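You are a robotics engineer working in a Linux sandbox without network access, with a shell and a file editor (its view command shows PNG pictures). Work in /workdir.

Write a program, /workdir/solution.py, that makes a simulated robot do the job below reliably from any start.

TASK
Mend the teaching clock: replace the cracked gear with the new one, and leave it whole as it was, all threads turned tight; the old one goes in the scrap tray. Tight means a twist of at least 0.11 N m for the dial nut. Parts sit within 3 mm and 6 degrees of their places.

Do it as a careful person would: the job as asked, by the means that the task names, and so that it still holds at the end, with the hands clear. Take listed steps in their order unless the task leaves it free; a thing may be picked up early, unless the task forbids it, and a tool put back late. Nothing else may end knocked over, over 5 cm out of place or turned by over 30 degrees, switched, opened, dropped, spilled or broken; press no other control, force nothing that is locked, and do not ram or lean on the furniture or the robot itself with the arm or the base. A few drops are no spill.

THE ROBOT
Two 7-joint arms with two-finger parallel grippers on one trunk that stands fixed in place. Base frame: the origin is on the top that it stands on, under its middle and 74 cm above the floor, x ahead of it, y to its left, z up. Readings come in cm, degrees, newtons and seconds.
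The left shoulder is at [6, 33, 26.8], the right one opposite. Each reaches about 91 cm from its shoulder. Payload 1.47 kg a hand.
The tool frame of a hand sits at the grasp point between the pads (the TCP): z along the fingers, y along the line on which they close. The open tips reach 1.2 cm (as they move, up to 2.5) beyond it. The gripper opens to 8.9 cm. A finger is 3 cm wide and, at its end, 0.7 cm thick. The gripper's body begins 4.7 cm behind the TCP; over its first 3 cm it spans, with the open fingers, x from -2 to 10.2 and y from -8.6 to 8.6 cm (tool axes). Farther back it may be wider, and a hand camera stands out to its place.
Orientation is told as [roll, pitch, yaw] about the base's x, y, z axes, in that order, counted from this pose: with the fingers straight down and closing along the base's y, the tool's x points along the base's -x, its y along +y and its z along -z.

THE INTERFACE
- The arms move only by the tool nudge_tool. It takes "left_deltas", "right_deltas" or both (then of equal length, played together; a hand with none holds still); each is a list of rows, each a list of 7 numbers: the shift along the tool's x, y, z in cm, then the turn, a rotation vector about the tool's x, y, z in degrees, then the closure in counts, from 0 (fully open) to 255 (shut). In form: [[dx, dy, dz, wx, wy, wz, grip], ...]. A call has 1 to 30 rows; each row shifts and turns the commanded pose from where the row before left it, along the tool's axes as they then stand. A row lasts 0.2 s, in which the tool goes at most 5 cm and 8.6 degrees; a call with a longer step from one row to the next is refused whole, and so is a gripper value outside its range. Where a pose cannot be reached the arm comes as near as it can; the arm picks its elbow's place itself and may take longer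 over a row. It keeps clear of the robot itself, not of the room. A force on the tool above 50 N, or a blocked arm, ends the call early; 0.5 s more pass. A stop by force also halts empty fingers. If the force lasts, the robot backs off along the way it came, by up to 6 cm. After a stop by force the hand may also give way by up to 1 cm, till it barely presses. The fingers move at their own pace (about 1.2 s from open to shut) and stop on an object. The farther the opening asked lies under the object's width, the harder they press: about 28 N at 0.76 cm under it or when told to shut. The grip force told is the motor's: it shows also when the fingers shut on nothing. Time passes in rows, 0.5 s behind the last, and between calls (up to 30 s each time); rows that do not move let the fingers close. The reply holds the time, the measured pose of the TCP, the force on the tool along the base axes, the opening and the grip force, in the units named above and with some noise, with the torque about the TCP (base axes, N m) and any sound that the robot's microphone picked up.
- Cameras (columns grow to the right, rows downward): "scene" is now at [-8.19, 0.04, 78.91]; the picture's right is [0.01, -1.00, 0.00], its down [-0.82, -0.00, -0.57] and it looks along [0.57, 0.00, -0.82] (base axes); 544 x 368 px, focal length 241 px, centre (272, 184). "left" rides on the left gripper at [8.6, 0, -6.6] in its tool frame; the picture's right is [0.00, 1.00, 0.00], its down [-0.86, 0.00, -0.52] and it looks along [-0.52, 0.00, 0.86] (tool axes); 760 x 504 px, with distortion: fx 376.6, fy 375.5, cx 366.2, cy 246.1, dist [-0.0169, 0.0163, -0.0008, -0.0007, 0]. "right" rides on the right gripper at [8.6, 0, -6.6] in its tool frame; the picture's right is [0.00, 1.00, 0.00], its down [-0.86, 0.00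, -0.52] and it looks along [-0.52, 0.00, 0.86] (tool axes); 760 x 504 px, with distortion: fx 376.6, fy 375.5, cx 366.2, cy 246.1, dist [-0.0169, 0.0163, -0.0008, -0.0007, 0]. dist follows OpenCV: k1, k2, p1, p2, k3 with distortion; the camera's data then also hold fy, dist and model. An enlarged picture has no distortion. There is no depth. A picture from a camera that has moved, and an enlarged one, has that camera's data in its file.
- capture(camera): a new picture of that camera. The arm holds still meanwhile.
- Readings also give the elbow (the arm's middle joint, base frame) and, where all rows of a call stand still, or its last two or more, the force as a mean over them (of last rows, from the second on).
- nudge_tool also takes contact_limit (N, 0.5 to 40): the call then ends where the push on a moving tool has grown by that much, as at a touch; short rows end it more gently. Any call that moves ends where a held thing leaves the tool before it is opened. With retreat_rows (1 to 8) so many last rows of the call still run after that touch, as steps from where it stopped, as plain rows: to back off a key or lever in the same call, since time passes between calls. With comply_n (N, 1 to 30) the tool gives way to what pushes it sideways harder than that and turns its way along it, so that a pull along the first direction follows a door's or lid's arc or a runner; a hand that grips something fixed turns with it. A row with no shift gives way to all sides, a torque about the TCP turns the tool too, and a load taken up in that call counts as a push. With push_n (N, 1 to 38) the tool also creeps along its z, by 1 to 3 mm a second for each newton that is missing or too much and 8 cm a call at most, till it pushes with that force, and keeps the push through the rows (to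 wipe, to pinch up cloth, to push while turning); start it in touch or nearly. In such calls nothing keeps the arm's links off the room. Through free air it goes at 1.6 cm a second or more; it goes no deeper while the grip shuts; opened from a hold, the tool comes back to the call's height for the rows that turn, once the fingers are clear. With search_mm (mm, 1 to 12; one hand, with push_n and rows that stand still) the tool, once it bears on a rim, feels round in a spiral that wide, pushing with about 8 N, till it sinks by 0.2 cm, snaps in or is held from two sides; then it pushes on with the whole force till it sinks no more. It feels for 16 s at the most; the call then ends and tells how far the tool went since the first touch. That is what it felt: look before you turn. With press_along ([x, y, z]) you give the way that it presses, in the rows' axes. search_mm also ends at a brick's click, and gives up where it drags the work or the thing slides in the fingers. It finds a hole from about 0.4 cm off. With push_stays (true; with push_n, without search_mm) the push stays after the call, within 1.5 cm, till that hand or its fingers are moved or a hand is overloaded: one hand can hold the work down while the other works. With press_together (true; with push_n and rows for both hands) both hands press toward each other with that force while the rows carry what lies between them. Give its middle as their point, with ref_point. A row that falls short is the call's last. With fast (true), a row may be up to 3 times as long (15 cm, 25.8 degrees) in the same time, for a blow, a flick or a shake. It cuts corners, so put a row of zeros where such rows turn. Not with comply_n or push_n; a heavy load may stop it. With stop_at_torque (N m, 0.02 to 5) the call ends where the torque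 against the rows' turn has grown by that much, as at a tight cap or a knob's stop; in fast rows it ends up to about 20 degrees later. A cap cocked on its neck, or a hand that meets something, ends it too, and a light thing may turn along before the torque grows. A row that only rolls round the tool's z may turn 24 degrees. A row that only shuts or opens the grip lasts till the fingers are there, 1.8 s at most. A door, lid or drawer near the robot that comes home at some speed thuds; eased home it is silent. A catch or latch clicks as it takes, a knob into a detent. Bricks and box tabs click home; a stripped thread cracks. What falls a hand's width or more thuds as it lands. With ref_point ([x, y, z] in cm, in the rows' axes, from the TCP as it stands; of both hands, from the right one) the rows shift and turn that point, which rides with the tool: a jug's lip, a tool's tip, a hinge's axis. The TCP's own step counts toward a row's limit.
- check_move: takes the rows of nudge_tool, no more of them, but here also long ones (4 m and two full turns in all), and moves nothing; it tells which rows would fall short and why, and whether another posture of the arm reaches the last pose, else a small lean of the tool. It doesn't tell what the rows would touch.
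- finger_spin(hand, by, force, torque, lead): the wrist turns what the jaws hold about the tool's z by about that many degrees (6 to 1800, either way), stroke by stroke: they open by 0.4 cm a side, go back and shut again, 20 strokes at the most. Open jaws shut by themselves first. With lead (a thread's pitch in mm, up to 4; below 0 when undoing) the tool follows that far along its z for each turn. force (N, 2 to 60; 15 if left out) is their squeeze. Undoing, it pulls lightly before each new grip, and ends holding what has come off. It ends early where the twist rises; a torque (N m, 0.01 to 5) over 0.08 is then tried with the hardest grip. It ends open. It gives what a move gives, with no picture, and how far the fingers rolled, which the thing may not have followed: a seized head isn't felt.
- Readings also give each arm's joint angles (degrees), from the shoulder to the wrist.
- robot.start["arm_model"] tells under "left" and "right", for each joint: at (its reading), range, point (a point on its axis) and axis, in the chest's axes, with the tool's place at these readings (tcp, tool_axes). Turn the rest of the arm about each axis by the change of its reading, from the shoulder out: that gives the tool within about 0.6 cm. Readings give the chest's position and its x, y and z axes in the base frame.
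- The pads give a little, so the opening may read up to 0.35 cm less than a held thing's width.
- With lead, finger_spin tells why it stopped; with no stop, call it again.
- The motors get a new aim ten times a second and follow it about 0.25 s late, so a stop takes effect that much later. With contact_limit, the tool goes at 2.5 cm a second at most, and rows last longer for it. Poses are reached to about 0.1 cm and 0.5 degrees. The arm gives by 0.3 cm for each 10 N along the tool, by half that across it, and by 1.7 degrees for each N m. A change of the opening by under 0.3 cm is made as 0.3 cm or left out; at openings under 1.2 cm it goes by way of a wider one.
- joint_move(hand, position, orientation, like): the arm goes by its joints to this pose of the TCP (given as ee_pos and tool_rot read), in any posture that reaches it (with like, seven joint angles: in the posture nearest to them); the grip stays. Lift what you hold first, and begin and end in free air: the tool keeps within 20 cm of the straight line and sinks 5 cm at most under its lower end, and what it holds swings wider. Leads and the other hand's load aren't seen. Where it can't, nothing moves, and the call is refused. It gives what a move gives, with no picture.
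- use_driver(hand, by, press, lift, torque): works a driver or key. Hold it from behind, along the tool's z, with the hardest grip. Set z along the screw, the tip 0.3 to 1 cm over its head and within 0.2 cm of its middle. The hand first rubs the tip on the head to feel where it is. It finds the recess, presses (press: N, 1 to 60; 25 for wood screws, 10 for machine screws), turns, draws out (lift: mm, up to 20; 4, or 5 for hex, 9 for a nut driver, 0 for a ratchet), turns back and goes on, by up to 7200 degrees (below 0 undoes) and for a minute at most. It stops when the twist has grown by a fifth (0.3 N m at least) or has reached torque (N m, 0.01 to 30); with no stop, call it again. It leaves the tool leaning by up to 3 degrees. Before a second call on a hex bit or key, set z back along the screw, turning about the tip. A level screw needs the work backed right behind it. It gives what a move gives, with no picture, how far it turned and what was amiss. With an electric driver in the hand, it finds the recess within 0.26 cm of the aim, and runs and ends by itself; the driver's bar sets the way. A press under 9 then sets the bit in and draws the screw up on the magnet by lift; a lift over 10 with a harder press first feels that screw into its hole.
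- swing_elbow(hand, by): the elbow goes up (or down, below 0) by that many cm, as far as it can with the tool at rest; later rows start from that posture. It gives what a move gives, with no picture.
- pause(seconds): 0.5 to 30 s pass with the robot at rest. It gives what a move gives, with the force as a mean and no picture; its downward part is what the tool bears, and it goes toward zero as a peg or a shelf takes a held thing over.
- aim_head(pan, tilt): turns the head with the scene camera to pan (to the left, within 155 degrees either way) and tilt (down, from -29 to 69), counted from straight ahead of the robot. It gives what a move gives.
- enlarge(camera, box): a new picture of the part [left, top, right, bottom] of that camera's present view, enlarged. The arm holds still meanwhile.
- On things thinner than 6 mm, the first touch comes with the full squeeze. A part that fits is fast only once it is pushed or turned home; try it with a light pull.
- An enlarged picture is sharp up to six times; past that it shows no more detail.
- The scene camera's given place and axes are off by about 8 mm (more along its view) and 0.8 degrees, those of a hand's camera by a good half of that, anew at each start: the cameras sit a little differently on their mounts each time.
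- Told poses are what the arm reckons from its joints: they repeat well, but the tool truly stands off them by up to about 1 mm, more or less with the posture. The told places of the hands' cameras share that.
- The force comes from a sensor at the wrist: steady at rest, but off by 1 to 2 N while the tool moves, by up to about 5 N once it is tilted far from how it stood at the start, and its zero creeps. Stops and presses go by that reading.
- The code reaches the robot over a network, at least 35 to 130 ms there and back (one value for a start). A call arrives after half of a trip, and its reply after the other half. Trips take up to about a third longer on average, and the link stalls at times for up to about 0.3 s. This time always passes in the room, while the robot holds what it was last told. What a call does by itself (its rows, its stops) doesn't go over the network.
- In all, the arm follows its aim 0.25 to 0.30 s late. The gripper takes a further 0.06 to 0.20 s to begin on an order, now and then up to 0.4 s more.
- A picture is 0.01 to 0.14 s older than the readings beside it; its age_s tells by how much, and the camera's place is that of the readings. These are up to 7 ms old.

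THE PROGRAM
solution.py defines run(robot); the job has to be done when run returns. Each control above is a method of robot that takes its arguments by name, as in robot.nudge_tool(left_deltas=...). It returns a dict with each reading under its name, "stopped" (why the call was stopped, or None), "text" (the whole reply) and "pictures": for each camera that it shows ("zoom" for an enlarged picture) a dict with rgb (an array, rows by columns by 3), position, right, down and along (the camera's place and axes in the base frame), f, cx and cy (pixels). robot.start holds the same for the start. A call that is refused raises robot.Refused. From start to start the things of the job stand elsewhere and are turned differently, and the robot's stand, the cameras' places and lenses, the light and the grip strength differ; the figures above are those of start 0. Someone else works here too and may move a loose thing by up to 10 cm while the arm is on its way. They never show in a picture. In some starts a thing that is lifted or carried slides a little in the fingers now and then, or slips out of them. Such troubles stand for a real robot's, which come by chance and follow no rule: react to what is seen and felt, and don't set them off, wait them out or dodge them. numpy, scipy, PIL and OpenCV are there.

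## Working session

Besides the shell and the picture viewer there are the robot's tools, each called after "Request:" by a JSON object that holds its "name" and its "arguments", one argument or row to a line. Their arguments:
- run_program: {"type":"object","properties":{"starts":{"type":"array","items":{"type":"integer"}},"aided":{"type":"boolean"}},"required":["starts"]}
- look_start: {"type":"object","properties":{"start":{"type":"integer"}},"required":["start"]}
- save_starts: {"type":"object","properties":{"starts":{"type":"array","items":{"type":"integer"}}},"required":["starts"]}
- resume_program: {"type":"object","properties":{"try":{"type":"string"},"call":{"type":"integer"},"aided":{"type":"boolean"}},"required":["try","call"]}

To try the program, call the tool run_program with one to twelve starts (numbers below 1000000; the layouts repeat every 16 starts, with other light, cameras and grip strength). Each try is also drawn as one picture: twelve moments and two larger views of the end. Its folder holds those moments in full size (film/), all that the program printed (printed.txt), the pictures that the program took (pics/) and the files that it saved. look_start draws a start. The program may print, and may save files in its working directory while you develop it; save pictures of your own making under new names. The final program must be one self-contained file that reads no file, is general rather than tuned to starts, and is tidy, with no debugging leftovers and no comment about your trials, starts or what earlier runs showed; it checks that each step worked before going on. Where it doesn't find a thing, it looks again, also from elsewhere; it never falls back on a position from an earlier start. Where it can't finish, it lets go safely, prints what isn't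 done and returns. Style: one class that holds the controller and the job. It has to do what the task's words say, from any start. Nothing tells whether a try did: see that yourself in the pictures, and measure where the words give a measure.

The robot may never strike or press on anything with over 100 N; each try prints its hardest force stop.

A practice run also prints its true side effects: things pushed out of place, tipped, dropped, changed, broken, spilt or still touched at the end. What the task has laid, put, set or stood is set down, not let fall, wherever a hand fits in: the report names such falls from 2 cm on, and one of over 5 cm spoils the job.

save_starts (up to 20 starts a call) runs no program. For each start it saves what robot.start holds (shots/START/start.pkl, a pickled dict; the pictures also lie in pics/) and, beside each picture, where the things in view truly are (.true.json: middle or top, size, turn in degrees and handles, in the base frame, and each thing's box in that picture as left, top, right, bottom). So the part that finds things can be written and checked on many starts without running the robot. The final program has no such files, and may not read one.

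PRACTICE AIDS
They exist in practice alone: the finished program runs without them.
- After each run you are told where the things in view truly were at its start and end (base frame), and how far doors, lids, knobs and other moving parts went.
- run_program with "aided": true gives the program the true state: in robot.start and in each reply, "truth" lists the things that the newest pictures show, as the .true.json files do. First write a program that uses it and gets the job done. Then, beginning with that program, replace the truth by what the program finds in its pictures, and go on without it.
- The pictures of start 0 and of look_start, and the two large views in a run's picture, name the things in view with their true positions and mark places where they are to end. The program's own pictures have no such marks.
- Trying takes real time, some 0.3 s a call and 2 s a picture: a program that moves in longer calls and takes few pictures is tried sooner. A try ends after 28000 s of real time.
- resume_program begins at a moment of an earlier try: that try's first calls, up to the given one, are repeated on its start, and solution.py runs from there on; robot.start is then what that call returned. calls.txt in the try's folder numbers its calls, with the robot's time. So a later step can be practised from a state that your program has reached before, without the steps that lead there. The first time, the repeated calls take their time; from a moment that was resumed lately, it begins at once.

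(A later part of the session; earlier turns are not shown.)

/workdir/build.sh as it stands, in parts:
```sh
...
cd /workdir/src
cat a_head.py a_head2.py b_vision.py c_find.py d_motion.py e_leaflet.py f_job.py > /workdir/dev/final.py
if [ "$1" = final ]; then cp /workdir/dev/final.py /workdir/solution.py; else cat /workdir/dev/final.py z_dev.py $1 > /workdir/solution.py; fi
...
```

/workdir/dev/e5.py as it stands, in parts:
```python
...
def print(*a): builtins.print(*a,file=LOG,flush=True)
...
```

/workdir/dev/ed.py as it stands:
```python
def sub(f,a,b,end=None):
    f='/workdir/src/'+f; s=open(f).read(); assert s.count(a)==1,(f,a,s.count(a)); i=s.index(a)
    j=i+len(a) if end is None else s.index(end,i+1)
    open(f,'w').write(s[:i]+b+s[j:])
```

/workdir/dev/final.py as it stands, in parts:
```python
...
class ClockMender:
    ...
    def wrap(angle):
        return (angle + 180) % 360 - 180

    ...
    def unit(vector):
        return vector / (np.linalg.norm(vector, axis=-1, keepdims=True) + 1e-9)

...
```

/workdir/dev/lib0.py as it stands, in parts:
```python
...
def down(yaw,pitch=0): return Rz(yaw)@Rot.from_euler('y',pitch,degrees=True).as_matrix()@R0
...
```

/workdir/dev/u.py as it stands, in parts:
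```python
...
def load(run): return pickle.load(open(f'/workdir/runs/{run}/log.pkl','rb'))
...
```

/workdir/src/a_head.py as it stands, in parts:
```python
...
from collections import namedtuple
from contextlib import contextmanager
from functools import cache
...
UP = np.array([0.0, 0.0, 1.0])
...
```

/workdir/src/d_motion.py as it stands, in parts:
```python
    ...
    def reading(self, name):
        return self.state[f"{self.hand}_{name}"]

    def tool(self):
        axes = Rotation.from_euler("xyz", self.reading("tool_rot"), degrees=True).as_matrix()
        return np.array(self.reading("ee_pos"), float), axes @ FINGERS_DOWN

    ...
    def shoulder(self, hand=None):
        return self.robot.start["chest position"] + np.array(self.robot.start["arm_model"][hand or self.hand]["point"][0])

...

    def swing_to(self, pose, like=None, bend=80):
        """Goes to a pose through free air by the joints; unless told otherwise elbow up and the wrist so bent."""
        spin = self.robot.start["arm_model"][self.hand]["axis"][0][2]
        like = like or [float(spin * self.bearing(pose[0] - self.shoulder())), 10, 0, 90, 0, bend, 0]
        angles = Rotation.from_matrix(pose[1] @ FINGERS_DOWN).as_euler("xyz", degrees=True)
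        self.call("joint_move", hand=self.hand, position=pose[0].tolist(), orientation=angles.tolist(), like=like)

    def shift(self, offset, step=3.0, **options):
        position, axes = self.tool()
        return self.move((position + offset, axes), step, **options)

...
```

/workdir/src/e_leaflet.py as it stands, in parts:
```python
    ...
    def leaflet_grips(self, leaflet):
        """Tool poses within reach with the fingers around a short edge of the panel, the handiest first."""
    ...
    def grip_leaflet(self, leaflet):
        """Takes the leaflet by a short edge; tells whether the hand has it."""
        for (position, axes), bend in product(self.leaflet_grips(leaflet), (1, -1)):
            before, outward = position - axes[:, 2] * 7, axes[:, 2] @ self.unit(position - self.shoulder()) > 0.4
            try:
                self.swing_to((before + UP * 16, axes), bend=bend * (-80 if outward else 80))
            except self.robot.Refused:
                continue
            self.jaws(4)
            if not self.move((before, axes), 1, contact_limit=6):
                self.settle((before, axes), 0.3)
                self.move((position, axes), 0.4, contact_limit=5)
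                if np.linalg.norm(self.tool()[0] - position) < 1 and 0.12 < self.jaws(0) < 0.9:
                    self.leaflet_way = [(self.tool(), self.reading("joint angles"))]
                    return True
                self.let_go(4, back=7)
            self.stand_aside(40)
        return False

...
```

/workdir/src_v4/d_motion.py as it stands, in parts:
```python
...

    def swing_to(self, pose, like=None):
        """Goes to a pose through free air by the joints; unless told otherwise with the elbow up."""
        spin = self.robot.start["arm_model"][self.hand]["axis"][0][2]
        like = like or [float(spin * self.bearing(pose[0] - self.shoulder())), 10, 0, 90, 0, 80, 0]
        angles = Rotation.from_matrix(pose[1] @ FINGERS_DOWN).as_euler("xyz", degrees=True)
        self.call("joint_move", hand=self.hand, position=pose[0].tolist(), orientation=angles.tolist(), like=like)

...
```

View /workdir/runs/033_start73/film.png

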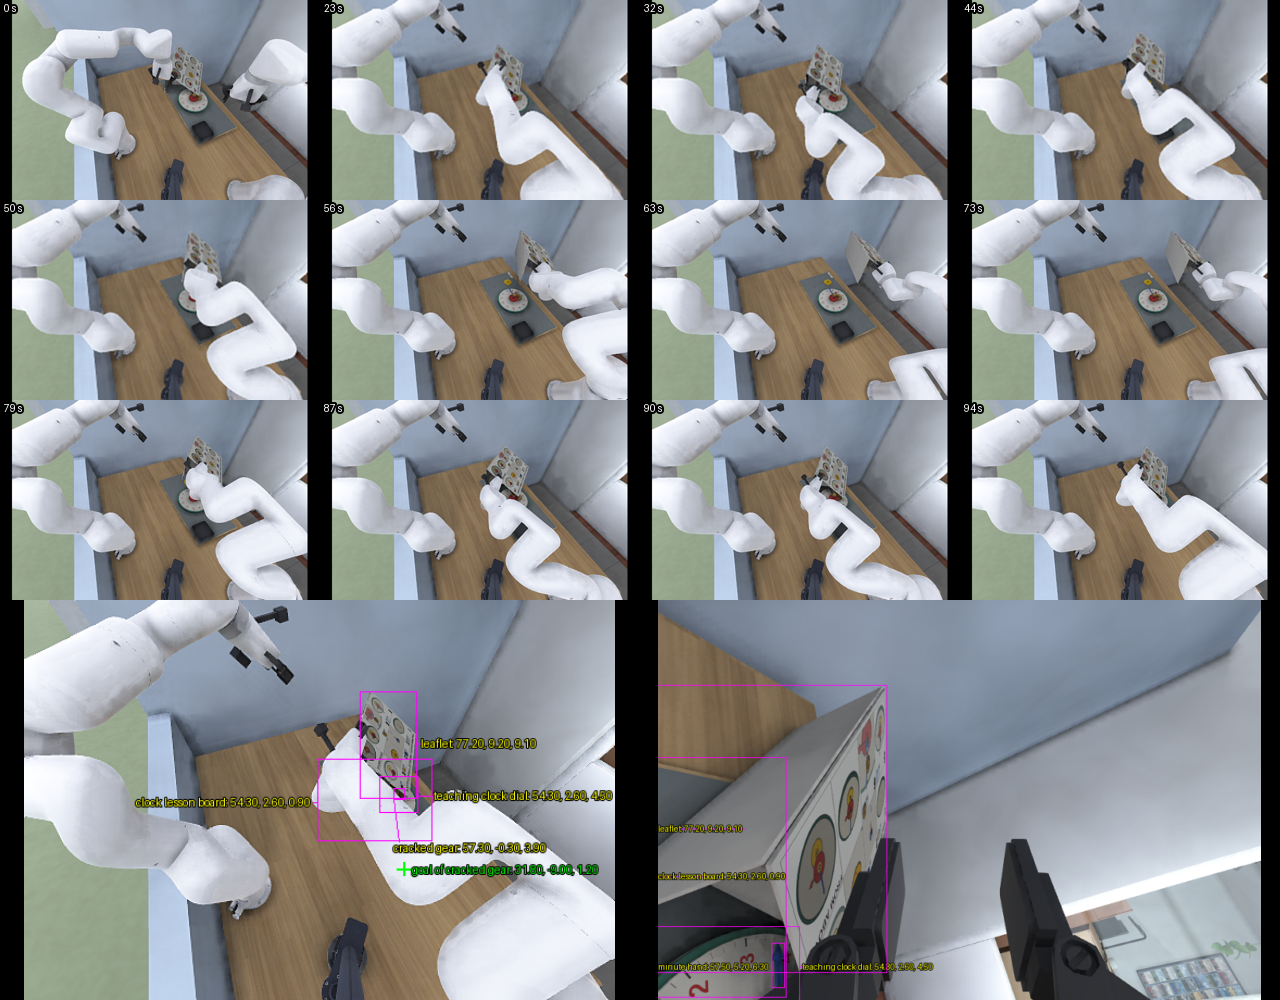

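```bash
cd /workdir; for r in 032_start57 032_start73 032_start89 032_start9 033_start57 033_start89 033_start91; do echo == $r; grep "LEAF\|holding\|^ *\. #" runs/$r/log.txt | sed 's/F\[.*op//; s/ gf.*//; s/ 9[0-9] \[[^]]*\] in tool/ /' | cut -c1-150 | tail -n +17 | head -34; done | head -150
```

```text
== 032_start57
  LEAF move [76.4, 14.4, 23.1] -173.0  [-4.3 -2.1 18.9] dyaw -0
 = holding_place(<23.62 -8.78 12.38|-148.8 2.6 -39.8>) <-8.77 -37.88 28.93|96.3 -30.8 62.6>
  . #20 t=48.1 n13 cont=10 <7.18 -4.30 28.85|96.2 -30.7 47.6> roll -18  0.33 qr102,46,-76,106,-122,16,112  
  LEAF move [81.0, 4.5, 23.1] -168.0  [-4.3 -2.1 19. ] dyaw 0
  . #21 t=53.7 n13 cont=10 <1.83 -15.68 28.97|96.3 -30.9 52.7> roll -2  0.33 qr88,28,-67,115,-163,28,132  
  LEAF move [85.4, -5.5, 23.2] -163.0  [-4.3 -2.1 18.9] dyaw -0
  . #22 t=60.6 n13 cont=10 <-3.43 -26.72 28.99|96.4 -30.7 57.6> roll 13  0.33 qr-59,46,79,116,-175,32,72  
  LEAF move [89.6, -15.3, 23.2] -158.0  [-4.3 -2.1 19. ] dyaw -0
  . #23 t=66.8 n13 cont=10 <-8.78 -37.89 28.85|96.5 -30.9 62.5> roll 29  0.33 qr-66,73,85,98,-174,8,42  
  LEAF move [93.6, -25.3, 23.1] -153.0  [-4.2 -2.  18.9] dyaw -0
 . #24 t=67.7 n1  <24.02 28.78 46.08|179.7 -33.9 -78.1> roll -41  8.88 ql22,-27,-32,112,9,66,-44  
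 . #25 t=68.5 n1  <24.08 28.82 45.97|179.7 -33.9 -78.1> roll -41  8.88 ql22,-27,-32,112,9,66,-44  
 . #26 t=70.8 n0  <-3.46 -26.82 29.06|96.4 -30.7 57.6> roll 14  0.33 qr-59,45,79,116,-175,32,73  
 LEAF swing [89.6, -15.4, 23.3] -158.0  [-4.2 -2.1 18.9] dyaw -0
 . #27 t=74.6 n0  <1.83 -15.72 28.98|96.2 -30.8 52.6> roll -2  0.33 qr83,23,-61,116,-160,30,125  
 LEAF swing [85.3, -7.5, 22.2] -168.0  [-6.4 -2.1 18.5] dyaw -5
 . #28 t=76.4 n0  <7.15 -4.38 28.87|96.1 -30.7 47.8> roll -18  0.33 qr100,41,-72,108,-122,20,108  
 LEAF swing [80.6, 2.5, 22.1] -173.0  [-6.5 -2.1 18.4] dyaw -5
 . #29 t=78.4 n0  <12.28 6.76 28.88|96.2 -30.7 43.2> roll -32  0.29 qr102,48,-65,97,-80,27,73  
 LEAF swing [75.9, 12.5, 22.1] -178.0  [-6.5 -2.  18.4] dyaw -6
 . #30 t=83.5 n22 cont=6 <12.50 6.89 18.01|95.6 -31.3 42.8> roll -34  0.33 qr100,61,-61,95,-80,28,87  
 LEAF move [76.0, 12.5, 11.4] -179.0  [-6.6 -2.  18.4] dyaw -6
 . #31 t=86.4 n14 cont=6 <12.42 6.74 16.91|94.6 -30.4 43.2> roll -35  0.29 qr100,63,-61,95,-81,29,88 STOP the force on the tool changed by as mu 
 LEAF move [76.3, 12.5, 10.9] -178.0  [-6.2 -1.9 18.6] dyaw -5
 . #32 t=88.7 n1  <12.53 6.79 16.85|95.1 -30.4 42.9> roll -34  4.00 qr99,63,-60,95,-80,29,87  
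 LEAF jaws [77.4, 10.5, 9.1] -173.0  [-8.8 -2.1 19.8] dyaw 0
 . #33 t=90.4 n5  <7.48 11.65 17.33|95.1 -30.4 42.9> roll -38  4.00 qr111,57,-61,105,-80,34,87  
 LEAF move [77.4, 10.5, 9.1] -173.0  [-8.7 -2.1 26.8] dyaw 0
 . #34 t=92.2 n5  <7.41 11.69 31.99|95.2 -30.4 42.9> roll -38  4.00 qr117,40,-69,106,-79,36,69  
 LEAF move [77.4, 10.5, 9.1] -173.0  [-16.1 -14.6  28. ] dyaw 0
== 032_start73
  LEAF move [76.2, 15.0, 22.2] -173.0  [-4.5 -2.1 19.4] dyaw 1
 = holding_place(<22.18 -7.31 11.74|-149.1 2.1 -39.8>) <-9.72 -36.84 28.39|94.6 -30.4 63.1>
  . #20 t=51.6 n13 cont=10 <5.85 -2.99 28.10|95.4 -30.8 47.9> roll -20  0.31 qr102,46,-74,107,-122,19,112  
  LEAF move [81.0, 5.1, 22.4] -168.0  [-4.6 -2.1 19.4] dyaw 1
  . #21 t=57.4 n13 cont=10 <0.61 -14.28 28.16|95.2 -30.4 52.6> roll -5  0.31 qr90,30,-67,116,-160,30,132  
  LEAF move [85.6, -5.0, 22.5] -164.0  [-4.6 -2.1 19.4] dyaw 0
  . #22 t=65.4 n13 cont=10 <-4.50 -25.67 28.38|94.4 -30.4 58.5> roll 10  0.31 qr-60,59,83,117,-175,36,58  
  LEAF move [90.3, -14.7, 22.9] -158.0  [-4.7 -2.1 19.5] dyaw 1
  . #23 t=71.4 n13 cont=10 <-9.66 -36.84 28.34|94.5 -30.5 62.8> roll 25  0.31 qr-66,79,87,99,-174,11,35  
  LEAF move [94.6, -24.6, 22.8] -154.0  [-4.7 -2.2 19.5] dyaw 0
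 . #24 t=73.1 n1  <22.87 29.15 46.02|179.8 -34.7 -77.1> roll -40  8.87 ql21,-28,-31,113,9,65,-43  
 . #25 t=73.9 n1  <22.86 29.15 46.03|179.8 -34.7 -77.1> roll -40  8.87 ql21,-28,-31,113,9,65,-43  
 . #26 t=76.0 n0  <-4.56 -25.76 28.42|94.5 -30.5 58.4> roll 11  0.31 qr-61,59,83,117,-175,35,58  
 LEAF swing [90.3, -14.8, 22.8] -158.0  [-4.7 -2.2 19.5] dyaw 1
 . #28 t=82.1 n13 cont=10 <0.64 -14.21 28.18|95.4 -30.3 52.7> roll -4  0.31 qr-46,54,84,124,-160,59,55  
 LEAF move [85.6, -4.9, 22.4] -164.0  [-4.7 -2.1 19.5] dyaw -0
 . #29 t=86.3 n0  <5.81 -3.05 28.17|95.4 -30.9 48.1> roll -19  0.31 qr100,40,-70,108,-122,23,108  
 LEAF swing [81.0, 4.9, 22.3] -168.0  [-4.8 -2.1 19.4] dyaw 1
 . #30 t=88.1 n0  <10.94 8.26 27.99|95.2 -30.9 43.5> roll -34  0.31 qr102,47,-62,97,-83,30,76  
 LEAF swing [76.1, 14.8, 22.2] -173.0  [-4.9 -2.1 19.3] dyaw 0
 . #31 t=93.4 n22 cont=6 <11.00 8.18 17.42|95.0 -30.3 42.6> roll -35  0.31 qr99,60,-58,95,-82,32,86  
 LEAF move [76.2, 14.5, 11.8] -174.0  [-4.7 -2.1 19.3] dyaw 0
 . #32 t=96.9 n14 cont=6 <11.02 8.20 15.50|94.0 -30.5 43.1> roll -37  0.31 qr99,62,-57,94,-82,33,89  
 LEAF move [76.3, 14.6, 10.2] -174.0  [-4.7 -2.1 19.3] dyaw 0
 . #33 t=99.6 n1  <11.07 8.32 15.35|94.4 -30.4 42.9> roll -36  4.01 qr98,62,-57,94,-82,33,89  
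 LEAF jaws [76.3, 14.5, 10.1] -174.0  [-4.7 -1.8 19.4] dyaw 0
 . #34 t=101.4 n5  <6.03 13.06 15.77|94.3 -30.3 43.0> roll -40  4.01 qr109,57,-57,104,-81,38,89  
 LEAF move [76.3, 14.5, 10.1] -174.0  [-4.6 -1.9 26.3] dyaw 0
 . #35 t=103.3 n6  <6.10 13.12 32.06|94.6 -30.2 43.0> roll -40  4.01 qr116,38,-66,105,-81,39,69  
 LEAF move [76.3, 14.5, 10.1] -174.0  [-12.9 -15.8  27.4] dyaw 0
== 032_start89
  LEAF move [76.4, 14.4, 23.1] -173.0  [-4.2 -2.  19.1] dyaw 0
 = holding_place(<24.23 -8.77 12.20|-149.6 2.0 -38.2>) <-7.35 -38.42 28.45|95.4 -30.2 64.7>
  . #20 t=48.6 n13 cont=10 <7.47 -4.66 28.36|95.5 -29.7 49.4> roll -18  0.32 qr103,46,-76,108,-124,18,113  
  LEAF move [81.0, 4.6, 23.0] -168.0  [-4.1 -2.  19.2] dyaw 0
  . #21 t=54.4 n13 cont=10 <2.58 -15.92 28.49|95.4 -30.2 54.5> roll -3  0.32 qr90,30,-68,116,-162,30,133  
  LEAF move [85.4, -5.1, 23.1] -163.0  [-4.1 -2.1 19.1] dyaw 0
  . #22 t=61.8 n13 cont=10 <-2.33 -27.12 28.45|95.3 -30.1 59.7> roll 12  0.32 qr-61,55,82,117,-175,34,62  
  LEAF move [89.7, -14.8, 23.1] -158.0  [-4.1 -2.1 19.2] dyaw 0
  . #23 t=67.7 n13 cont=10 <-7.31 -38.43 28.44|95.2 -30.2 64.9> roll 27  0.32 qr-66,78,86,98,-174,8,37  
  LEAF move [93.8, -24.6, 23.1] -153.0  [-4.1 -2.1 19.2] dyaw -0
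 . #24 t=68.6 n1  <23.93 28.72 45.84|179.8 -33.5 -77.6> roll -42  8.88 ql22,-27,-32,112,9,67,-45  
 . #25 t=69.4 n1  <23.90 28.74 46.06|179.7 -33.5 -77.6> roll -42  8.88 ql22,-27,-32,111,9,67,-44  
 . #26 t=71.5 n0  <-2.38 -27.13 28.49|95.3 -30.2 59.5> roll 12  0.32 qr-61,54,82,117,-175,34,63  
 LEAF swing [89.6, -14.9, 23.1] -158.0  [-4.1 -2.1 19.1] dyaw 0
 . #27 t=76.5 n0  <2.52 -15.92 28.52|95.1 -30.4 54.5> roll -4  0.32 qr85,24,-62,117,-160,32,126  
 LEAF swing [85.2, -6.9, 22.3] -168.0  [-6.  -2.  18.7] dyaw -5
 . #28 t=78.2 n0  <7.51 -4.68 28.32|95.4 -29.6 49.6> roll -18  0.32 qr101,41,-72,109,-124,22,108  
 LEAF swing [80.7, 2.9, 22.1] -173.0  [-6.  -2.  18.7] dyaw -5
 . #29 t=80.1 n0  <12.45 6.59 28.48|95.2 -30.2 45.0> roll -33  0.32 qr103,49,-66,98,-81,28,75  
 LEAF swing [76.0, 12.9, 22.2] -178.0  [-6.1 -2.1 18.7] dyaw -5
 . #30 t=85.5 n23 cont=6 <12.48 6.52 17.53|94.9 -30.0 44.8> roll -34  0.27 qr100,62,-61,96,-82,29,88  
 LEAF move [76.1, 12.6, 11.4] -178.0  [-6.1 -1.9 18.7] dyaw -5
 . #31 t=89.1 n14 cont=6 <12.51 6.50 15.88|93.4 -29.6 46.0> roll -36  0.27 qr100,65,-61,96,-83,29,91 STOP the force on the tool changed by as mu 
 LEAF move [76.4, 12.9, 10.6] -177.0  [-5.8 -1.7 18.8] dyaw -4
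 . #32 t=90.6 n1  <12.55 6.50 15.95|93.9 -29.6 45.7> roll -35  3.99 qr100,64,-61,96,-83,29,91  
 LEAF jaws [76.4, 12.9, 10.1] -177.0  [-6.  -2.  18.8] dyaw -4
 . #33 t=92.3 n5  <7.35 11.15 16.35|93.9 -29.7 45.7> roll -39  3.99 qr112,59,-61,106,-82,34,91  
 LEAF move [76.4, 12.9, 10.1] -177.0  [-6.  -2.  25.8] dyaw -4
 . #34 t=94.2 n6  <7.34 11.25 31.98|94.0 -29.6 45.7> roll -39  3.99 qr118,40,-71,107,-81,35,71  
 LEAF move [76.4, 12.9, 10.1] -177.0  [-13.7 -15.5  26.8] dyaw -4
== 032_start9
  LEAF move [76.3, 14.9, 22.4] -173.0  [-4.2 -2.  19.6] dyaw 1
 = holding_place(<22.90 -8.39 11.43|-148.1 2.1 -38.6>) <-8.41 -38.08 28.18|94.9 -31.0 64.3>
  . #20 t=47.9 n13 cont=10 <6.25 -4.33 27.85|95.5 -31.5 49.0> roll -19  0.31 qr103,44,-74,109,-124,20,114  
  LEAF move [80.9, 5.2, 22.4] -168.0  [-4.1 -2.  19.6] dyaw 1
  . #21 t=53.7 n13 cont=10 <1.42 -15.53 28.03|94.7 -31.2 54.2> roll -5  0.31 qr90,29,-67,117,-161,31,133  
  LEAF move [85.5, -4.5, 22.8] -163.0  [-4.1 -2.  19.5] dyaw 1
  . #22 t=60.7 n13 cont=10 <-3.40 -26.90 28.06|95.2 -31.3 59.5> roll 12  0.31 qr-61,59,83,117,-175,34,59  
  LEAF move [90.1, -14.0, 22.7] -158.0  [-4.1 -2.  19.6] dyaw 1
  . #23 t=66.5 n13 cont=10 <-8.49 -38.12 28.17|94.7 -30.8 64.4> roll 26  0.31 qr-66,80,87,98,-173,9,35  
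  LEAF move [94.2, -24.0, 22.9] -153.0  [-4.1 -2.1 19.5] dyaw 1
 . #24 t=67.3 n1  <23.36 28.31 45.90|179.8 -33.5 -77.4> roll -41  8.87 ql18,-26,-29,112,11,67,-45  
 . #25 t=68.1 n1  <23.27 28.37 46.03|179.8 -33.5 -77.4> roll -41  8.87 ql18,-26,-29,112,11,67,-45  
 . #26 t=69.4 n0  <-3.40 -26.87 28.01|95.3 -31.3 59.5> roll 12  0.31 qr-61,59,83,117,-175,34,59  
 LEAF swing [90.0, -14.1, 22.5] -158.0  [-4.2 -2.1 19.5] dyaw 1
 . #27 t=73.5 n0  <1.41 -15.49 27.98|94.6 -31.4 54.3> roll -5  0.31 qr85,25,-61,118,-160,33,127  
 LEAF swing [85.5, -4.6, 22.7] -164.0  [-4.3 -2.  19.5] dyaw 0
 . #28 t=75.1 n0  <6.25 -4.31 27.84|95.4 -31.7 49.5> roll -19  0.31 qr100,39,-69,110,-125,24,110  
 LEAF swing [80.8, 5.2, 22.3] -168.0  [-4.3 -2.  19.5] dyaw 1
 . #29 t=76.9 n0  <11.15 6.87 27.75|95.3 -31.8 44.9> roll -33  0.31 qr103,47,-63,99,-85,29,79  
 LEAF swing [76.2, 14.9, 22.2] -173.0  [-4.3 -2.  19.5] dyaw 0
 . #30 t=82.8 n22 cont=6 <11.26 6.88 17.24|94.8 -31.2 43.7> roll -35  0.31 qr100,59,-58,96,-84,32,89  
 LEAF move [76.3, 14.4, 11.8] -174.0  [-4.4 -2.1 19.6] dyaw 1
 . #31 t=86.2 n14 cont=6 <11.22 6.81 15.27|94.3 -31.0 44.6> roll -35  0.28 qr100,62,-58,96,-85,32,92  
 LEAF move [76.4, 14.5, 10.1] -174.0  [-4.3 -2.  19.6] dyaw 0
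 . #32 t=87.6 n1  <11.22 6.81 15.28|94.9 -31.0 44.3> roll -34  4.00 qr99,62,-58,96,-85,32,92  
 LEAF jaws [76.4, 14.5, 10.1] -174.0  [-4.3 -1.8 19.6] dyaw 0
 . #33 t=90.1 n5  <6.07 11.51 15.68|94.9 -31.0 44.3> roll -38  4.00 qr111,57,-59,106,-83,36,92  
 LEAF move [76.4, 14.5, 10.1] -174.0  [-4.1 -1.8 26.6] dyaw 0
 . #34 t=91.9 n6  <6.14 11.60 31.98|95.1 -30.9 44.4> roll -38  4.00 qr118,38,-69,108,-82,37,71  
 LEAF move [76.4, 14.5, 10.1] -174.0  [-12.6 -15.5  27.8] dyaw -0
== 033_start57
  LEAF move [76.4, 14.4, 23.2] -173.0  [-4.7 -2.1 19. ] dyaw -0
 = holding_place(<23.56 -8.69 12.57|-148.5 2.1 -39.6>) <-8.60 -37.60 28.98|95.6 -31.2 63.6>
  . #20 t=48.8 n13 cont=10 <7.04 -4.09 29.02|95.3 -31.3 48.8> roll -19  0.33 qr103,45,-76,107,-125,18,115  
  LEAF move [80.9, 4.6, 23.3] -168.0  [-4.7 -2.1 19. ] dyaw -0
  . #21 t=55.2 n13 cont=10 <1.85 -15.27 29.02|95.5 -30.9 53.4> roll -3  0.33 qr89,28,-68,116,-162,29,133  
  LEAF move [85.3, -5.4, 23.3] -163.0  [-4.6 -2.1 19. ] dyaw 0
  . #22 t=62.3 n13 cont=10 <-3.29 -26.48 28.97|95.5 -31.2 58.7> roll 12  0.33 qr-60,52,82,116,-175,33,66  
  LEAF move [89.7, -15.1, 23.2] -158.0  [-4.7 -2.1 19. ] dyaw -0
  . #23 t=68.5 n13 cont=10 <-8.59 -37.65 28.87|95.3 -31.2 63.9> roll 27  0.33 qr-66,76,86,97,-175,8,40  
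  LEAF move [93.7, -24.9, 23.2] -153.0  [-4.5 -2.1 19. ] dyaw -0
 . #24 t=69.4 n1  <24.04 28.81 45.93|-179.9 -34.0 -78.4> roll -41  8.88 ql23,-28,-32,112,8,66,-44  
 . #25 t=70.2 n1  <24.04 28.83 46.04|-179.9 -34.0 -78.4> roll -41  8.88 ql23,-28,-32,112,8,66,-43  
 . #26 t=71.6 n0  <-3.25 -26.32 29.02|95.5 -31.1 58.7> roll 12  0.33 qr-60,51,81,116,-175,33,67  
 LEAF swing [89.6, -15.0, 23.2] -158.0  [-4.7 -2.1 19. ] dyaw -0
 . #27 t=75.7 n0  <1.85 -15.31 29.03|95.4 -31.1 53.4> roll -4  0.33 qr85,24,-62,116,-160,31,126  
 LEAF swing [85.3, -5.5, 23.3] -164.0  [-4.7 -2.1 18.9] dyaw -1
 . #28 t=77.3 n0  <7.11 -4.04 29.09|95.2 -31.3 49.2> roll -19  0.33 qr101,40,-72,108,-125,22,110  
 LEAF swing [80.9, 4.6, 23.3] -168.0  [-4.9 -2.1 19. ] dyaw -0
 . #29 t=79.0 n0  <12.31 7.05 29.09|95.4 -31.2 44.4> roll -33  0.33 qr103,48,-65,97,-82,27,76  
 LEAF swing [76.4, 14.6, 23.2] -173.0  [-4.8 -2.2 19. ] dyaw -1
 . #30 t=84.4 n23 cont=6 <12.31 7.05 17.93|95.3 -31.0 43.1> roll -34  0.33 qr100,60,-60,96,-82,30,88  
 LEAF move [76.3, 14.0, 12.1] -174.0  [-4.9 -2.1 19. ] dyaw -0
 . #31 t=88.0 n14 cont=6 <12.24 6.97 15.91|95.2 -31.4 43.8> roll -34  0.29 qr100,63,-60,95,-83,29,91  
 LEAF move [76.4, 14.1, 10.2] -174.0  [-4.9 -2.  19. ] dyaw -1
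 . #32 t=89.6 n1  <12.25 7.00 15.93|95.8 -31.4 43.5> roll -33  4.00 qr99,62,-60,96,-83,29,91  
```

```bash
cd /workdir; for r in 033_start91; do echo == $r; grep "LEAF\|holding\|^ *\. #" runs/$r/log.txt | sed 's/F\[.*op//; s/ gf.*//; s/ 9[0-9] \[[^]]*\] in tool/ /' | cut -c1-150 | tail -n +12 ; done; python - <<'E'
import pickle
s=pickle.load(open('/workdir/shots/9/start.pkl','rb'))
print(s['arm_model']['right']['range'], s['arm_model']['right']['axis'])
E
```

```text
== 033_start91
 . #18 t=22.5 n3  [ 45.52 -13.38  42.06] roll 12  8.89 qr48,-31,-18,124,-6,55,-7  
 . #20 t=25.3 n1  [ 45.52 -13.38  42.06] roll 12  8.89 qr48,-31,-18,124,-6,55,-7  
 . #21 t=27.4 n7  [ 50.1  -39.99  45.91] roll 47  8.89 qr48,-34,-48,107,-6,72,-38  
  . #22 t=31.8 n0  [ 32.7  -34.71  31.88] roll -127  8.89 qr28,-58,-64,146,22,80,143  
  . #23 t=33.7 n1  [ 32.71 -34.7   31.88] roll -128  3.99 qr29,-58,-64,146,22,80,142  
  . #24 t=40.9 n16 cont=6 [ 32.7  -34.58  15.93] roll -128  3.99 qr42,-52,-93,153,12,66,123  
  . #25 t=45.2 n18 cont=5 [ 33.83 -28.    13.7 ] roll -141  3.99 qr50,-54,-94,160,15,51,122  
  . #26 t=47.3 n1  [ 33.56 -27.7   14.18] roll -141  0.28 qr49,-54,-93,161,15,52,123  
  LEAF grip [43.8, -10.8, 9.9] 45.0  [-7.4 -2.  18.7] dyaw 0
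  . #27 t=53.3 n13 cont=10 [ 33.77 -27.9   26.78] roll -142  0.32 qr34,-60,-65,158,22,64,141  
  LEAF move [44.1, -11.1, 22.4] 45.0  [-7.3 -2.  18.7] dyaw 1
  . #28 t=57.7 n9 cont=10 [ 33.75 -27.8   35.55] roll -142  0.32 qr33,-64,-54,151,27,70,152  
  LEAF move [44.0, -11.0, 31.1] 45.0  [-7.2 -2.  18.7] dyaw 0
  . #29 t=61.9 n9 cont=10 [ 33.51 -27.7   44.05] roll -141  0.32 qr34,-62,-45,141,32,75,160  
  LEAF move [43.7, -10.8, 39.7] 46.0  [-7.3 -2.1 18.7] dyaw 1
  . #30 t=63.4 n0 pan=0tilt=55 [ 33.5  -27.66  44.03] roll -141  0.32 qr34,-62,-45,141,32,75,160  
 = holding_place(<-2.26 -1.03 11.76|-148.6 2.1 -174.6>) <-21.63 -42.66 27.18|109.5 24.9 119.5>
  . #33 t=70.0 n14 cont=10 <-21.34 -18.98 38.41|109.6 24.8 133.1> roll -131  0.32 qr43,-54,-65,132,27,73,150  
  LEAF move [53.0, -21.1, 34.0] 39.0  [-7.2 -2.  18.8] dyaw 0
  . #34 t=76.0 n14 cont=10 <-21.54 -30.80 32.77|109.3 24.8 126.1> roll -127  0.32 qr60,-51,-86,118,23,70,144  
  LEAF move [62.3, -31.8, 28.5] 32.0  [-7.3 -2.  18.8] dyaw 0
  . #35 t=82.0 n14 cont=10 <-21.59 -42.68 27.25|109.4 25.0 119.4> roll -127  0.32 qr79,-58,-103,99,18,68,143  
  LEAF move [71.5, -42.6, 23.0] 26.0  [-7.3 -1.9 18.8] dyaw 1
 . #36 t=83.1 n1  <30.39 28.69 45.98|180.0 0.0 140.1> roll -180  8.89 ql76,-6,-70,80,-6,102,-175  
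 . #37 t=84.2 n2  <34.84 34.02 46.02|-179.9 0.0 140.1> roll 171  8.89 ql88,-17,-80,78,-17,104,-175  
 . #38 t=86.2 n0  <-21.59 -30.83 32.82|109.3 24.8 126.1> roll -127  0.32 qr60,-47,-87,118,27,72,142  
 LEAF swing [62.3, -31.8, 28.5] 32.0  [-7.3 -2.  18.8] dyaw 0
 . #39 t=87.7 n0  <-21.41 -18.96 38.43|109.5 24.9 133.1> roll -131  0.32 qr43,-54,-65,132,26,73,151  
 LEAF swing [53.0, -21.1, 34.1] 39.0  [-7.3 -2.  18.8] dyaw 0
 . #40 t=89.2 n0  <-21.29 -7.15 44.11|109.8 25.0 139.8> roll -142  0.32 qr24,-54,-41,140,40,82,153  
 LEAF swing [43.6, -10.8, 39.7] 46.0  [-7.2 -2.  18.7] dyaw 1
 . #41 t=90.4 n0  <-21.18 -7.47 35.59|110.0 24.9 139.3> roll -142  0.32 qr31,-62,-53,151,29,70,151  
 LEAF swing [44.0, -11.0, 31.1] 45.0  [-7.2 -2.  18.8] dyaw 0
 . #42 t=91.7 n0  <-21.25 -7.56 26.78|110.0 24.9 139.1> roll -142  0.32 qr32,-58,-64,158,24,65,139  
 LEAF swing [44.0, -11.2, 22.3] 45.0  [-7.1 -2.  18.7] dyaw 1
 . #43 t=96.9 n22 cont=6 <-21.20 -7.15 16.28|109.5 24.9 139.5> roll -142  0.32 qr45,-51,-87,161,20,55,123  
 LEAF move [43.7, -10.6, 12.1] 46.0  [-7.3 -1.8 18.8] dyaw 1
 . #44 t=100.8 n15 cont=6 <-21.19 -7.14 14.21|109.2 25.2 139.4> roll -141  0.32 qr49,-51,-92,161,19,53,119  
 LEAF move [43.7, -10.6, 10.0] 46.0  [-7.2 -2.  18.8] dyaw 1
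 . #45 t=103.2 n1  <-21.21 -7.11 14.11|109.2 25.2 139.3> roll -141  3.99 qr50,-51,-93,161,19,53,119  
 LEAF jaws [43.6, -10.6, 9.9] 46.0  [-7.1 -1.9 18.8] dyaw 1
 . #46 t=105.0 n5  <-26.24 -11.50 16.21|109.3 25.2 139.4> roll -127  3.99 qr42,-49,-92,153,15,66,121  
 LEAF move [43.6, -10.6, 9.9] 46.0  [-7.1 -1.9 25.8] dyaw 1
 . #47 t=107.0 n6  <-26.15 -11.57 32.08|109.4 25.2 139.4> roll -128  3.99 qr27,-56,-63,146,24,80,141  
 LEAF move [43.6, -10.6, 9.9] 46.0  [ -0.3 -15.4  30.5] dyaw 1
[[-175.0, 175.0], [-116.0, 118.0], [-175.0, 175.0], [-3.0, 181.0], [-175.0, 175.0], [-95.0, 178.0], [-175.0, 175.0]] [[0.0, 0.0, 1.0], [-0.8579, 0.5138, 0.0], [-0.2168, -0.362, 0.9066], [-0.6234, 0.766, 0.1568], [0.7406, 0.6428, -0.1956], [-0.6555, 0.7552, -0.0001], [0.0002, 0.0, -1.0]]
```

```bash
cd /workdir/src; cp -r /workdir/src /workdir/src_v5; PYTHONPATH=../dev python - <<'E'
from ed import sub
sub('e_leaflet.py', '''        for (position, axes), bend in product(self.leaflet_grips(leaflet), (1, -1)):
            before, outward = position - axes[:, 2] * 7, axes[:, 2] @ self.unit(position - self.shoulder()) > 0.4
            try:
                self.swing_to((before + UP * 16, axes), bend=bend * (-80 if outward else 80))
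            except self.robot.Refused:
                continue
''', '''        for position, axes in self.leaflet_grips(leaflet) * 2:
            before = position - axes[:, 2] * 7
            try:
                self.swing_to((before + UP * 16, axes))
            except self.robot.Refused:
                continue
            if axes[:, 2] @ self.unit(position - self.shoulder()) > 0.4:
                self.bend_back()
''')
sub('d_motion.py', '''    def swing_to(self, pose, like=None, bend=80):
        """Goes to a pose through free air by the joints; unless told otherwise elbow up and the wrist so bent."""
''', '''    def swing_to(self, pose, like=None):
        """Goes to a pose through free air by the joints; unless told otherwise elbow up and the wrist bent down."""
''')
sub('d_motion.py', '''10, 0, 90, 0, bend, 0]''', '''10, 0, 90, 0, 80, 0]''')
sub('d_motion.py', '''    def shift(self, offset''', '''    def bend_back(self):
        """Keeps the tool's pose but bends the wrist the other way, as a hand that points outward and level needs it."""
        *arm, twist, bend, roll = self.reading("joint angles")
        with suppress(self.robot.Refused):
            if bend > 0:
                self.swing_to(self.tool(), [*arm, float(self.wrap(twist + 180)), -bend, float(self.wrap(roll + 180))])

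    def shift(self, offset''')
sub('a_head.py', 'from contextlib import contextmanager', 'from contextlib import contextmanager, suppress')
E
cd /workdir; ./build.sh /workdir/dev/xleaf3.py
```

```text
1711 /workdir/dev/final.py
```

Request:
{"name": "run_program", "arguments": {
  "starts": [9,57,73,89],
  "aided": true
}}

```text
start 9: the program ran to its end; ended at 94 s after 51 calls; force stops 0; side effects: none; picture: runs/034_start9/film.png
truly, at the start (base frame, cm): teaching clock dial middle [54.3, 2.6, 4.5], turned 46.0 degrees; hour hand middle [55.8, 2.5, 4.9], turned -6.0 degrees; minute hand middle [57.5, 5.1, 6.3], turned 38.0 degrees; dial nut middle [54.3, 2.6, 7.8], turned 46.0 degrees; cracked gear middle [57.3, -0.3, 3.9], turned 46.0 degrees; scrap tray top [31.8, -9.0, 1.2], turned 46.0 degrees; scrap tray middle [31.8, -9.0, 1.9], turned 46.0 degrees; clock lesson board middle [54.3, 2.6, 0.9], turned 46.0 degrees
truly, at the end (base frame, cm): teaching clock dial middle [54.3, 2.6, 4.5], turned 46.0 degrees; hour hand middle [55.8, 2.5, 4.9], turned -6.0 degrees; minute hand middle [57.5, 5.1, 6.3], turned 38.0 degrees; dial nut middle [54.3, 2.6, 7.8], turned 46.0 degrees; cracked gear middle [57.3, -0.3, 3.9], turned 46.0 degrees; scrap tray top [31.8, -9.0, 1.2], turned 46.0 degrees; leaflet middle [76.3, 14.5, 10.1], turned -174.0 degrees; clock lesson board middle [54.3, 2.6, 0.9], turned 46.0 degrees; scrap tray middle [31.8, -9.0, 1.9], turned 46.0 degrees

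start 57: the program ran to its end; ended at 95 s after 51 calls; force stops 0; side effects: none; picture: runs/034_start57/film.png
truly, at the start (base frame, cm): teaching clock dial middle [54.3, 2.6, 4.5], turned 46.0 degrees; hour hand middle [55.8, 2.5, 4.9], turned -6.0 degrees; minute hand middle [57.5, 5.1, 6.3], turned 38.0 degrees; dial nut middle [54.3, 2.6, 7.8], turned 46.0 degrees; cracked gear middle [57.3, -0.3, 3.9], turned 46.0 degrees; scrap tray top [31.8, -9.0, 1.2], turned 46.0 degrees; scrap tray middle [31.8, -9.0, 1.9], turned 46.0 degrees; clock lesson board middle [54.3, 2.6, 0.9], turned 46.0 degrees
truly, at the end (base frame, cm): teaching clock dial middle [54.3, 2.6, 4.5], turned 46.0 degrees; hour hand middle [55.8, 2.5, 4.9], turned -6.0 degrees; minute hand middle [57.5, 5.1, 6.3], turned 38.0 degrees; dial nut middle [54.3, 2.6, 7.8], turned 46.0 degrees; cracked gear middle [57.3, -0.3, 3.9], turned 46.0 degrees; scrap tray top [31.8, -9.0, 1.2], turned 46.0 degrees; leaflet middle [76.4, 14.4, 10.1], turned -174.0 degrees; clock lesson board middle [54.3, 2.6, 0.9], turned 46.0 degrees; scrap tray middle [31.8, -9.0, 1.9], turned 46.0 degrees

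start 73: the program ran to its end; ended at 96 s after 51 calls; force stops 0; side effects: none; picture: runs/034_start73/film.png
truly, at the start (base frame, cm): teaching clock dial middle [54.3, 2.6, 4.5], turned 46.0 degrees; new gear middle [72.2, 11.0, 1.9], turned 46.0 degrees; hour hand middle [55.8, 2.5, 4.9], turned -6.0 degrees; minute hand middle [57.5, 5.1, 6.3], turned 38.0 degrees; dial nut middle [54.3, 2.6, 7.8], turned 46.0 degrees; cracked gear middle [57.3, -0.3, 3.9], turned 46.0 degrees; scrap tray top [31.8, -9.0, 1.2], turned 46.0 degrees; scrap tray middle [31.8, -9.0, 1.9], turned 46.0 degrees; clock lesson board middle [54.3, 2.6, 0.9], turned 46.0 degrees; leaflet middle [76.4, 14.5, 10.1], turned -174.0 degrees
truly, at the end (base frame, cm): teaching clock dial middle [54.3, 2.6, 4.5], turned 46.0 degrees; hour hand middle [55.8, 2.5, 4.9], turned -6.0 degrees; minute hand middle [57.5, 5.1, 6.3], turned 38.0 degrees; dial nut middle [54.3, 2.6, 7.8], turned 46.0 degrees; cracked gear middle [57.3, -0.3, 3.9], turned 46.0 degrees; scrap tray top [31.8, -9.0, 1.2], turned 46.0 degrees; leaflet middle [76.2, 14.5, 10.1], turned -174.0 degrees; clock lesson board middle [54.3, 2.6, 0.9], turned 46.0 degrees; scrap tray middle [31.8, -9.0, 1.9], turned 46.0 degrees

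start 89: the program ran to its end; ended at 94 s after 51 calls; force stops 0; side effects: none; picture: runs/034_start89/film.png
truly, at the start (base frame, cm): teaching clock dial middle [54.3, 2.6, 4.5], turned 46.0 degrees; hour hand middle [55.8, 2.5, 4.9], turned -6.0 degrees; minute hand middle [57.5, 5.1, 6.3], turned 38.0 degrees; dial nut middle [54.3, 2.6, 7.8], turned 46.0 degrees; cracked gear middle [57.3, -0.3, 3.9], turned 46.0 degrees; scrap tray top [31.8, -9.0, 1.2], turned 46.0 degrees; scrap tray middle [31.8, -9.0, 1.9], turned 46.0 degrees; clock lesson board middle [54.3, 2.6, 0.9], turned 46.0 degrees; leaflet middle [76.4, 14.5, 10.1], turned -174.0 degrees
truly, at the end (base frame, cm): teaching clock dial middle [54.3, 2.6, 4.5], turned 46.0 degrees; hour hand middle [55.8, 2.5, 4.9], turned -6.0 degrees; minute hand middle [57.5, 5.1, 6.3], turned 38.0 degrees; dial nut middle [54.3, 2.6, 7.8], turned 46.0 degrees; cracked gear middle [57.3, -0.3, 3.9], turned 46.0 degrees; scrap tray top [31.8, -9.0, 1.2], turned 46.0 degrees; leaflet middle [76.4, 14.5, 10.1], turned -173.0 degrees; clock lesson board middle [54.3, 2.6, 0.9], turned 46.0 degrees; scrap tray middle [31.8, -9.0, 1.9], turned 46.0 degrees
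```

```bash
cd /workdir; for r in 034_start73 034_start89; do echo == $r; grep "LEAF\|holding\|^ *\. #" runs/$r/log.txt | sed 's/F\[.*op//; s/ gf.*//; s/ 9[0-9] \[[^]]*\] in tool/ /' | cut -c1-150 | tail -n +10 ; done | head -48
```

```text
== 034_start73
  . #14 t=22.3 n0  <5.63 12.92 31.39|95.5 -30.7 43.8> roll -37  8.87 qr123,52,-81,109,-67,24,67  
  . #15 t=26.7 n0  <5.65 12.86 31.32|95.4 -30.5 43.9> roll -37  8.87 qr100,58,-49,78,114,-45,-116  
  . #16 t=28.4 n1  <5.65 12.88 31.37|95.4 -30.6 43.8> roll -37  4.08 qr100,58,-49,78,114,-45,-117  
  . #17 t=35.5 n16 cont=6 <5.62 12.93 15.48|95.6 -31.0 43.7> roll -37  4.08 qr99,78,-47,77,114,-44,-97  
  . #18 t=39.7 n18 cont=5 <10.66 8.14 14.92|95.4 -30.6 43.7> roll -33  4.08 qr85,82,-43,61,112,-45,-103  
  . #19 t=41.6 n1  <10.64 8.09 15.25|94.7 -30.5 43.8> roll -35  0.31 qr85,82,-43,60,112,-45,-103  
  LEAF grip [76.2, 14.6, 10.2] -174.0  [-4.4 -1.7 19.4] dyaw 0
  . #20 t=47.7 n13 cont=10 <10.65 7.97 27.83|95.1 -31.0 44.1> roll -34  0.31 qr87,65,-43,67,110,-44,-114  
  LEAF move [76.2, 14.8, 22.3] -173.0  [-4.5 -2.  19.3] dyaw 0
 = holding_place(<22.16 -7.44 11.49|-148.8 2.1 -39.2>) <-9.74 -36.64 28.25|94.7 -30.5 63.8>
  . #21 t=53.9 n13 cont=10 <5.62 -3.14 27.98|95.5 -30.6 48.3> roll -19  0.31 qr95,55,-58,113,53,-34,-51  
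  LEAF move [80.9, 5.0, 22.3] -168.0  [-4.5 -2.1 19.4] dyaw 1
  . #22 t=59.5 n13 cont=10 <0.51 -14.31 28.02|94.6 -31.0 54.3> roll -4  0.31 qr73,42,-52,125,15,-53,-34  
  LEAF move [85.6, -4.5, 22.7] -163.0  [-4.5 -1.9 19.5] dyaw 1
  . #23 t=65.2 n13 cont=10 <-4.63 -25.48 28.09|95.0 -30.6 58.7> roll 12  0.31 qr49,42,-50,121,-13,-64,-23  
  LEAF move [90.0, -14.4, 22.7] -158.0  [-4.5 -1.9 19.5] dyaw 1
  . #24 t=70.9 n13 cont=10 <-9.80 -36.65 28.33|94.5 -30.2 63.9> roll 26  0.31 qr24,50,-48,103,-32,-72,-11  
  LEAF move [94.3, -24.1, 23.0] -153.0  [-4.4 -2.1 19.6] dyaw 1
 . #25 t=71.8 n1  <22.74 29.34 45.87|-179.7 -35.0 -77.6> roll -40  8.87 ql21,-29,-31,114,9,64,-43  
 . #26 t=72.7 n1  <22.77 29.21 45.97|-179.7 -35.0 -77.6> roll -40  8.87 ql21,-28,-31,114,9,64,-43  
 . #27 t=74.8 n0  <-4.69 -25.54 28.13|95.0 -30.5 58.8> roll 12  0.31 qr46,40,-47,121,-13,-63,-26  
 LEAF swing [90.0, -14.5, 22.6] -158.0  [-4.6 -2.  19.5] dyaw 1
 . #28 t=76.2 n0  <0.43 -14.38 28.00|94.7 -31.2 54.1> roll -4  0.31 qr71,41,-49,125,16,-54,-36  
 LEAF swing [85.6, -4.7, 22.5] -163.0  [-4.6 -2.  19.5] dyaw 1
 . #29 t=77.9 n0  <5.60 -3.15 28.02|95.5 -30.4 48.4> roll -19  0.31 qr95,55,-58,113,52,-34,-51  
 LEAF swing [80.9, 4.8, 22.2] -169.0  [-4.8 -2.1 19.4] dyaw -0
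 . #30 t=80.4 n0  <10.60 7.90 27.85|95.2 -30.9 44.2> roll -33  0.31 qr89,66,-47,67,114,-41,-115  
 LEAF swing [76.2, 14.6, 22.2] -173.0  [-4.7 -2.  19.3] dyaw 0
 . #31 t=85.6 n22 cont=6 <10.67 8.14 17.26|94.6 -30.6 43.6> roll -35  0.31 qr86,80,-45,61,114,-44,-106  
 LEAF move [76.0, 14.5, 11.7] -174.0  [-4.8 -2.1 19.2] dyaw 0
 . #32 t=89.2 n14 cont=6 <10.60 8.08 15.34|94.0 -30.8 44.1> roll -36  0.31 qr87,84,-47,60,116,-44,-104  
 LEAF move [76.2, 14.5, 10.1] -174.0  [-4.7 -2.  19.4] dyaw 0
 . #33 t=91.9 n1  <10.66 8.16 15.31|94.6 -30.6 43.8> roll -35  4.01 qr86,84,-46,59,116,-44,-105  
 LEAF jaws [76.2, 14.5, 10.1] -174.0  [-4.6 -1.8 19.4] dyaw 0
 . #34 t=93.6 n5  <5.57 12.97 15.65|94.5 -30.6 43.9> roll -39  4.01 qr100,79,-48,76,117,-44,-99  
 LEAF move [76.2, 14.5, 10.1] -174.0  [-4.6 -1.7 26.4] dyaw 0
 . #35 t=95.6 n6  <5.67 12.92 32.02|94.7 -30.6 43.8> roll -39  4.01 qr100,58,-50,77,116,-46,-118  
 LEAF move [76.2, 14.5, 10.1] -174.0  [-12.9 -15.6  27.5] dyaw -0
== 034_start89
  . #14 t=21.7 n0  <7.70 11.77 32.35|95.9 -30.0 43.5> roll -38  8.88 qr121,49,-79,106,-66,27,63  
  . #15 t=26.1 n0  <7.65 11.80 32.33|96.0 -29.9 43.6> roll -37  8.88 qr96,57,-45,72,116,-49,-123  
  . #16 t=27.8 n1  <7.66 11.79 32.34|96.0 -29.9 43.6> roll -37  4.03 qr96,57,-45,72,116,-49,-123  
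  . #17 t=34.9 n16 cont=6 <7.70 11.73 16.39|96.0 -30.0 43.6> roll -37  4.03 qr96,77,-45,72,116,-47,-104  
  . #18 t=39.1 n18 cont=5 <12.83 6.88 15.78|95.5 -29.8 43.7> roll -34  4.03 qr82,82,-41,55,114,-47,-110  
  . #19 t=40.7 n1  <12.83 6.88 15.74|95.7 -30.0 43.7> roll -34  0.27 qr82,82,-41,55,114,-47,-110  
  LEAF grip [76.5, 14.4, 10.3] -173.0  [-4.4 -1.9 19.2] dyaw 0
  . #20 t=46.6 n14 cont=10 <12.69 6.88 28.63|95.6 -29.6 43.4> roll -34  0.32 qr83,66,-40,58,114,-47,-124  
```

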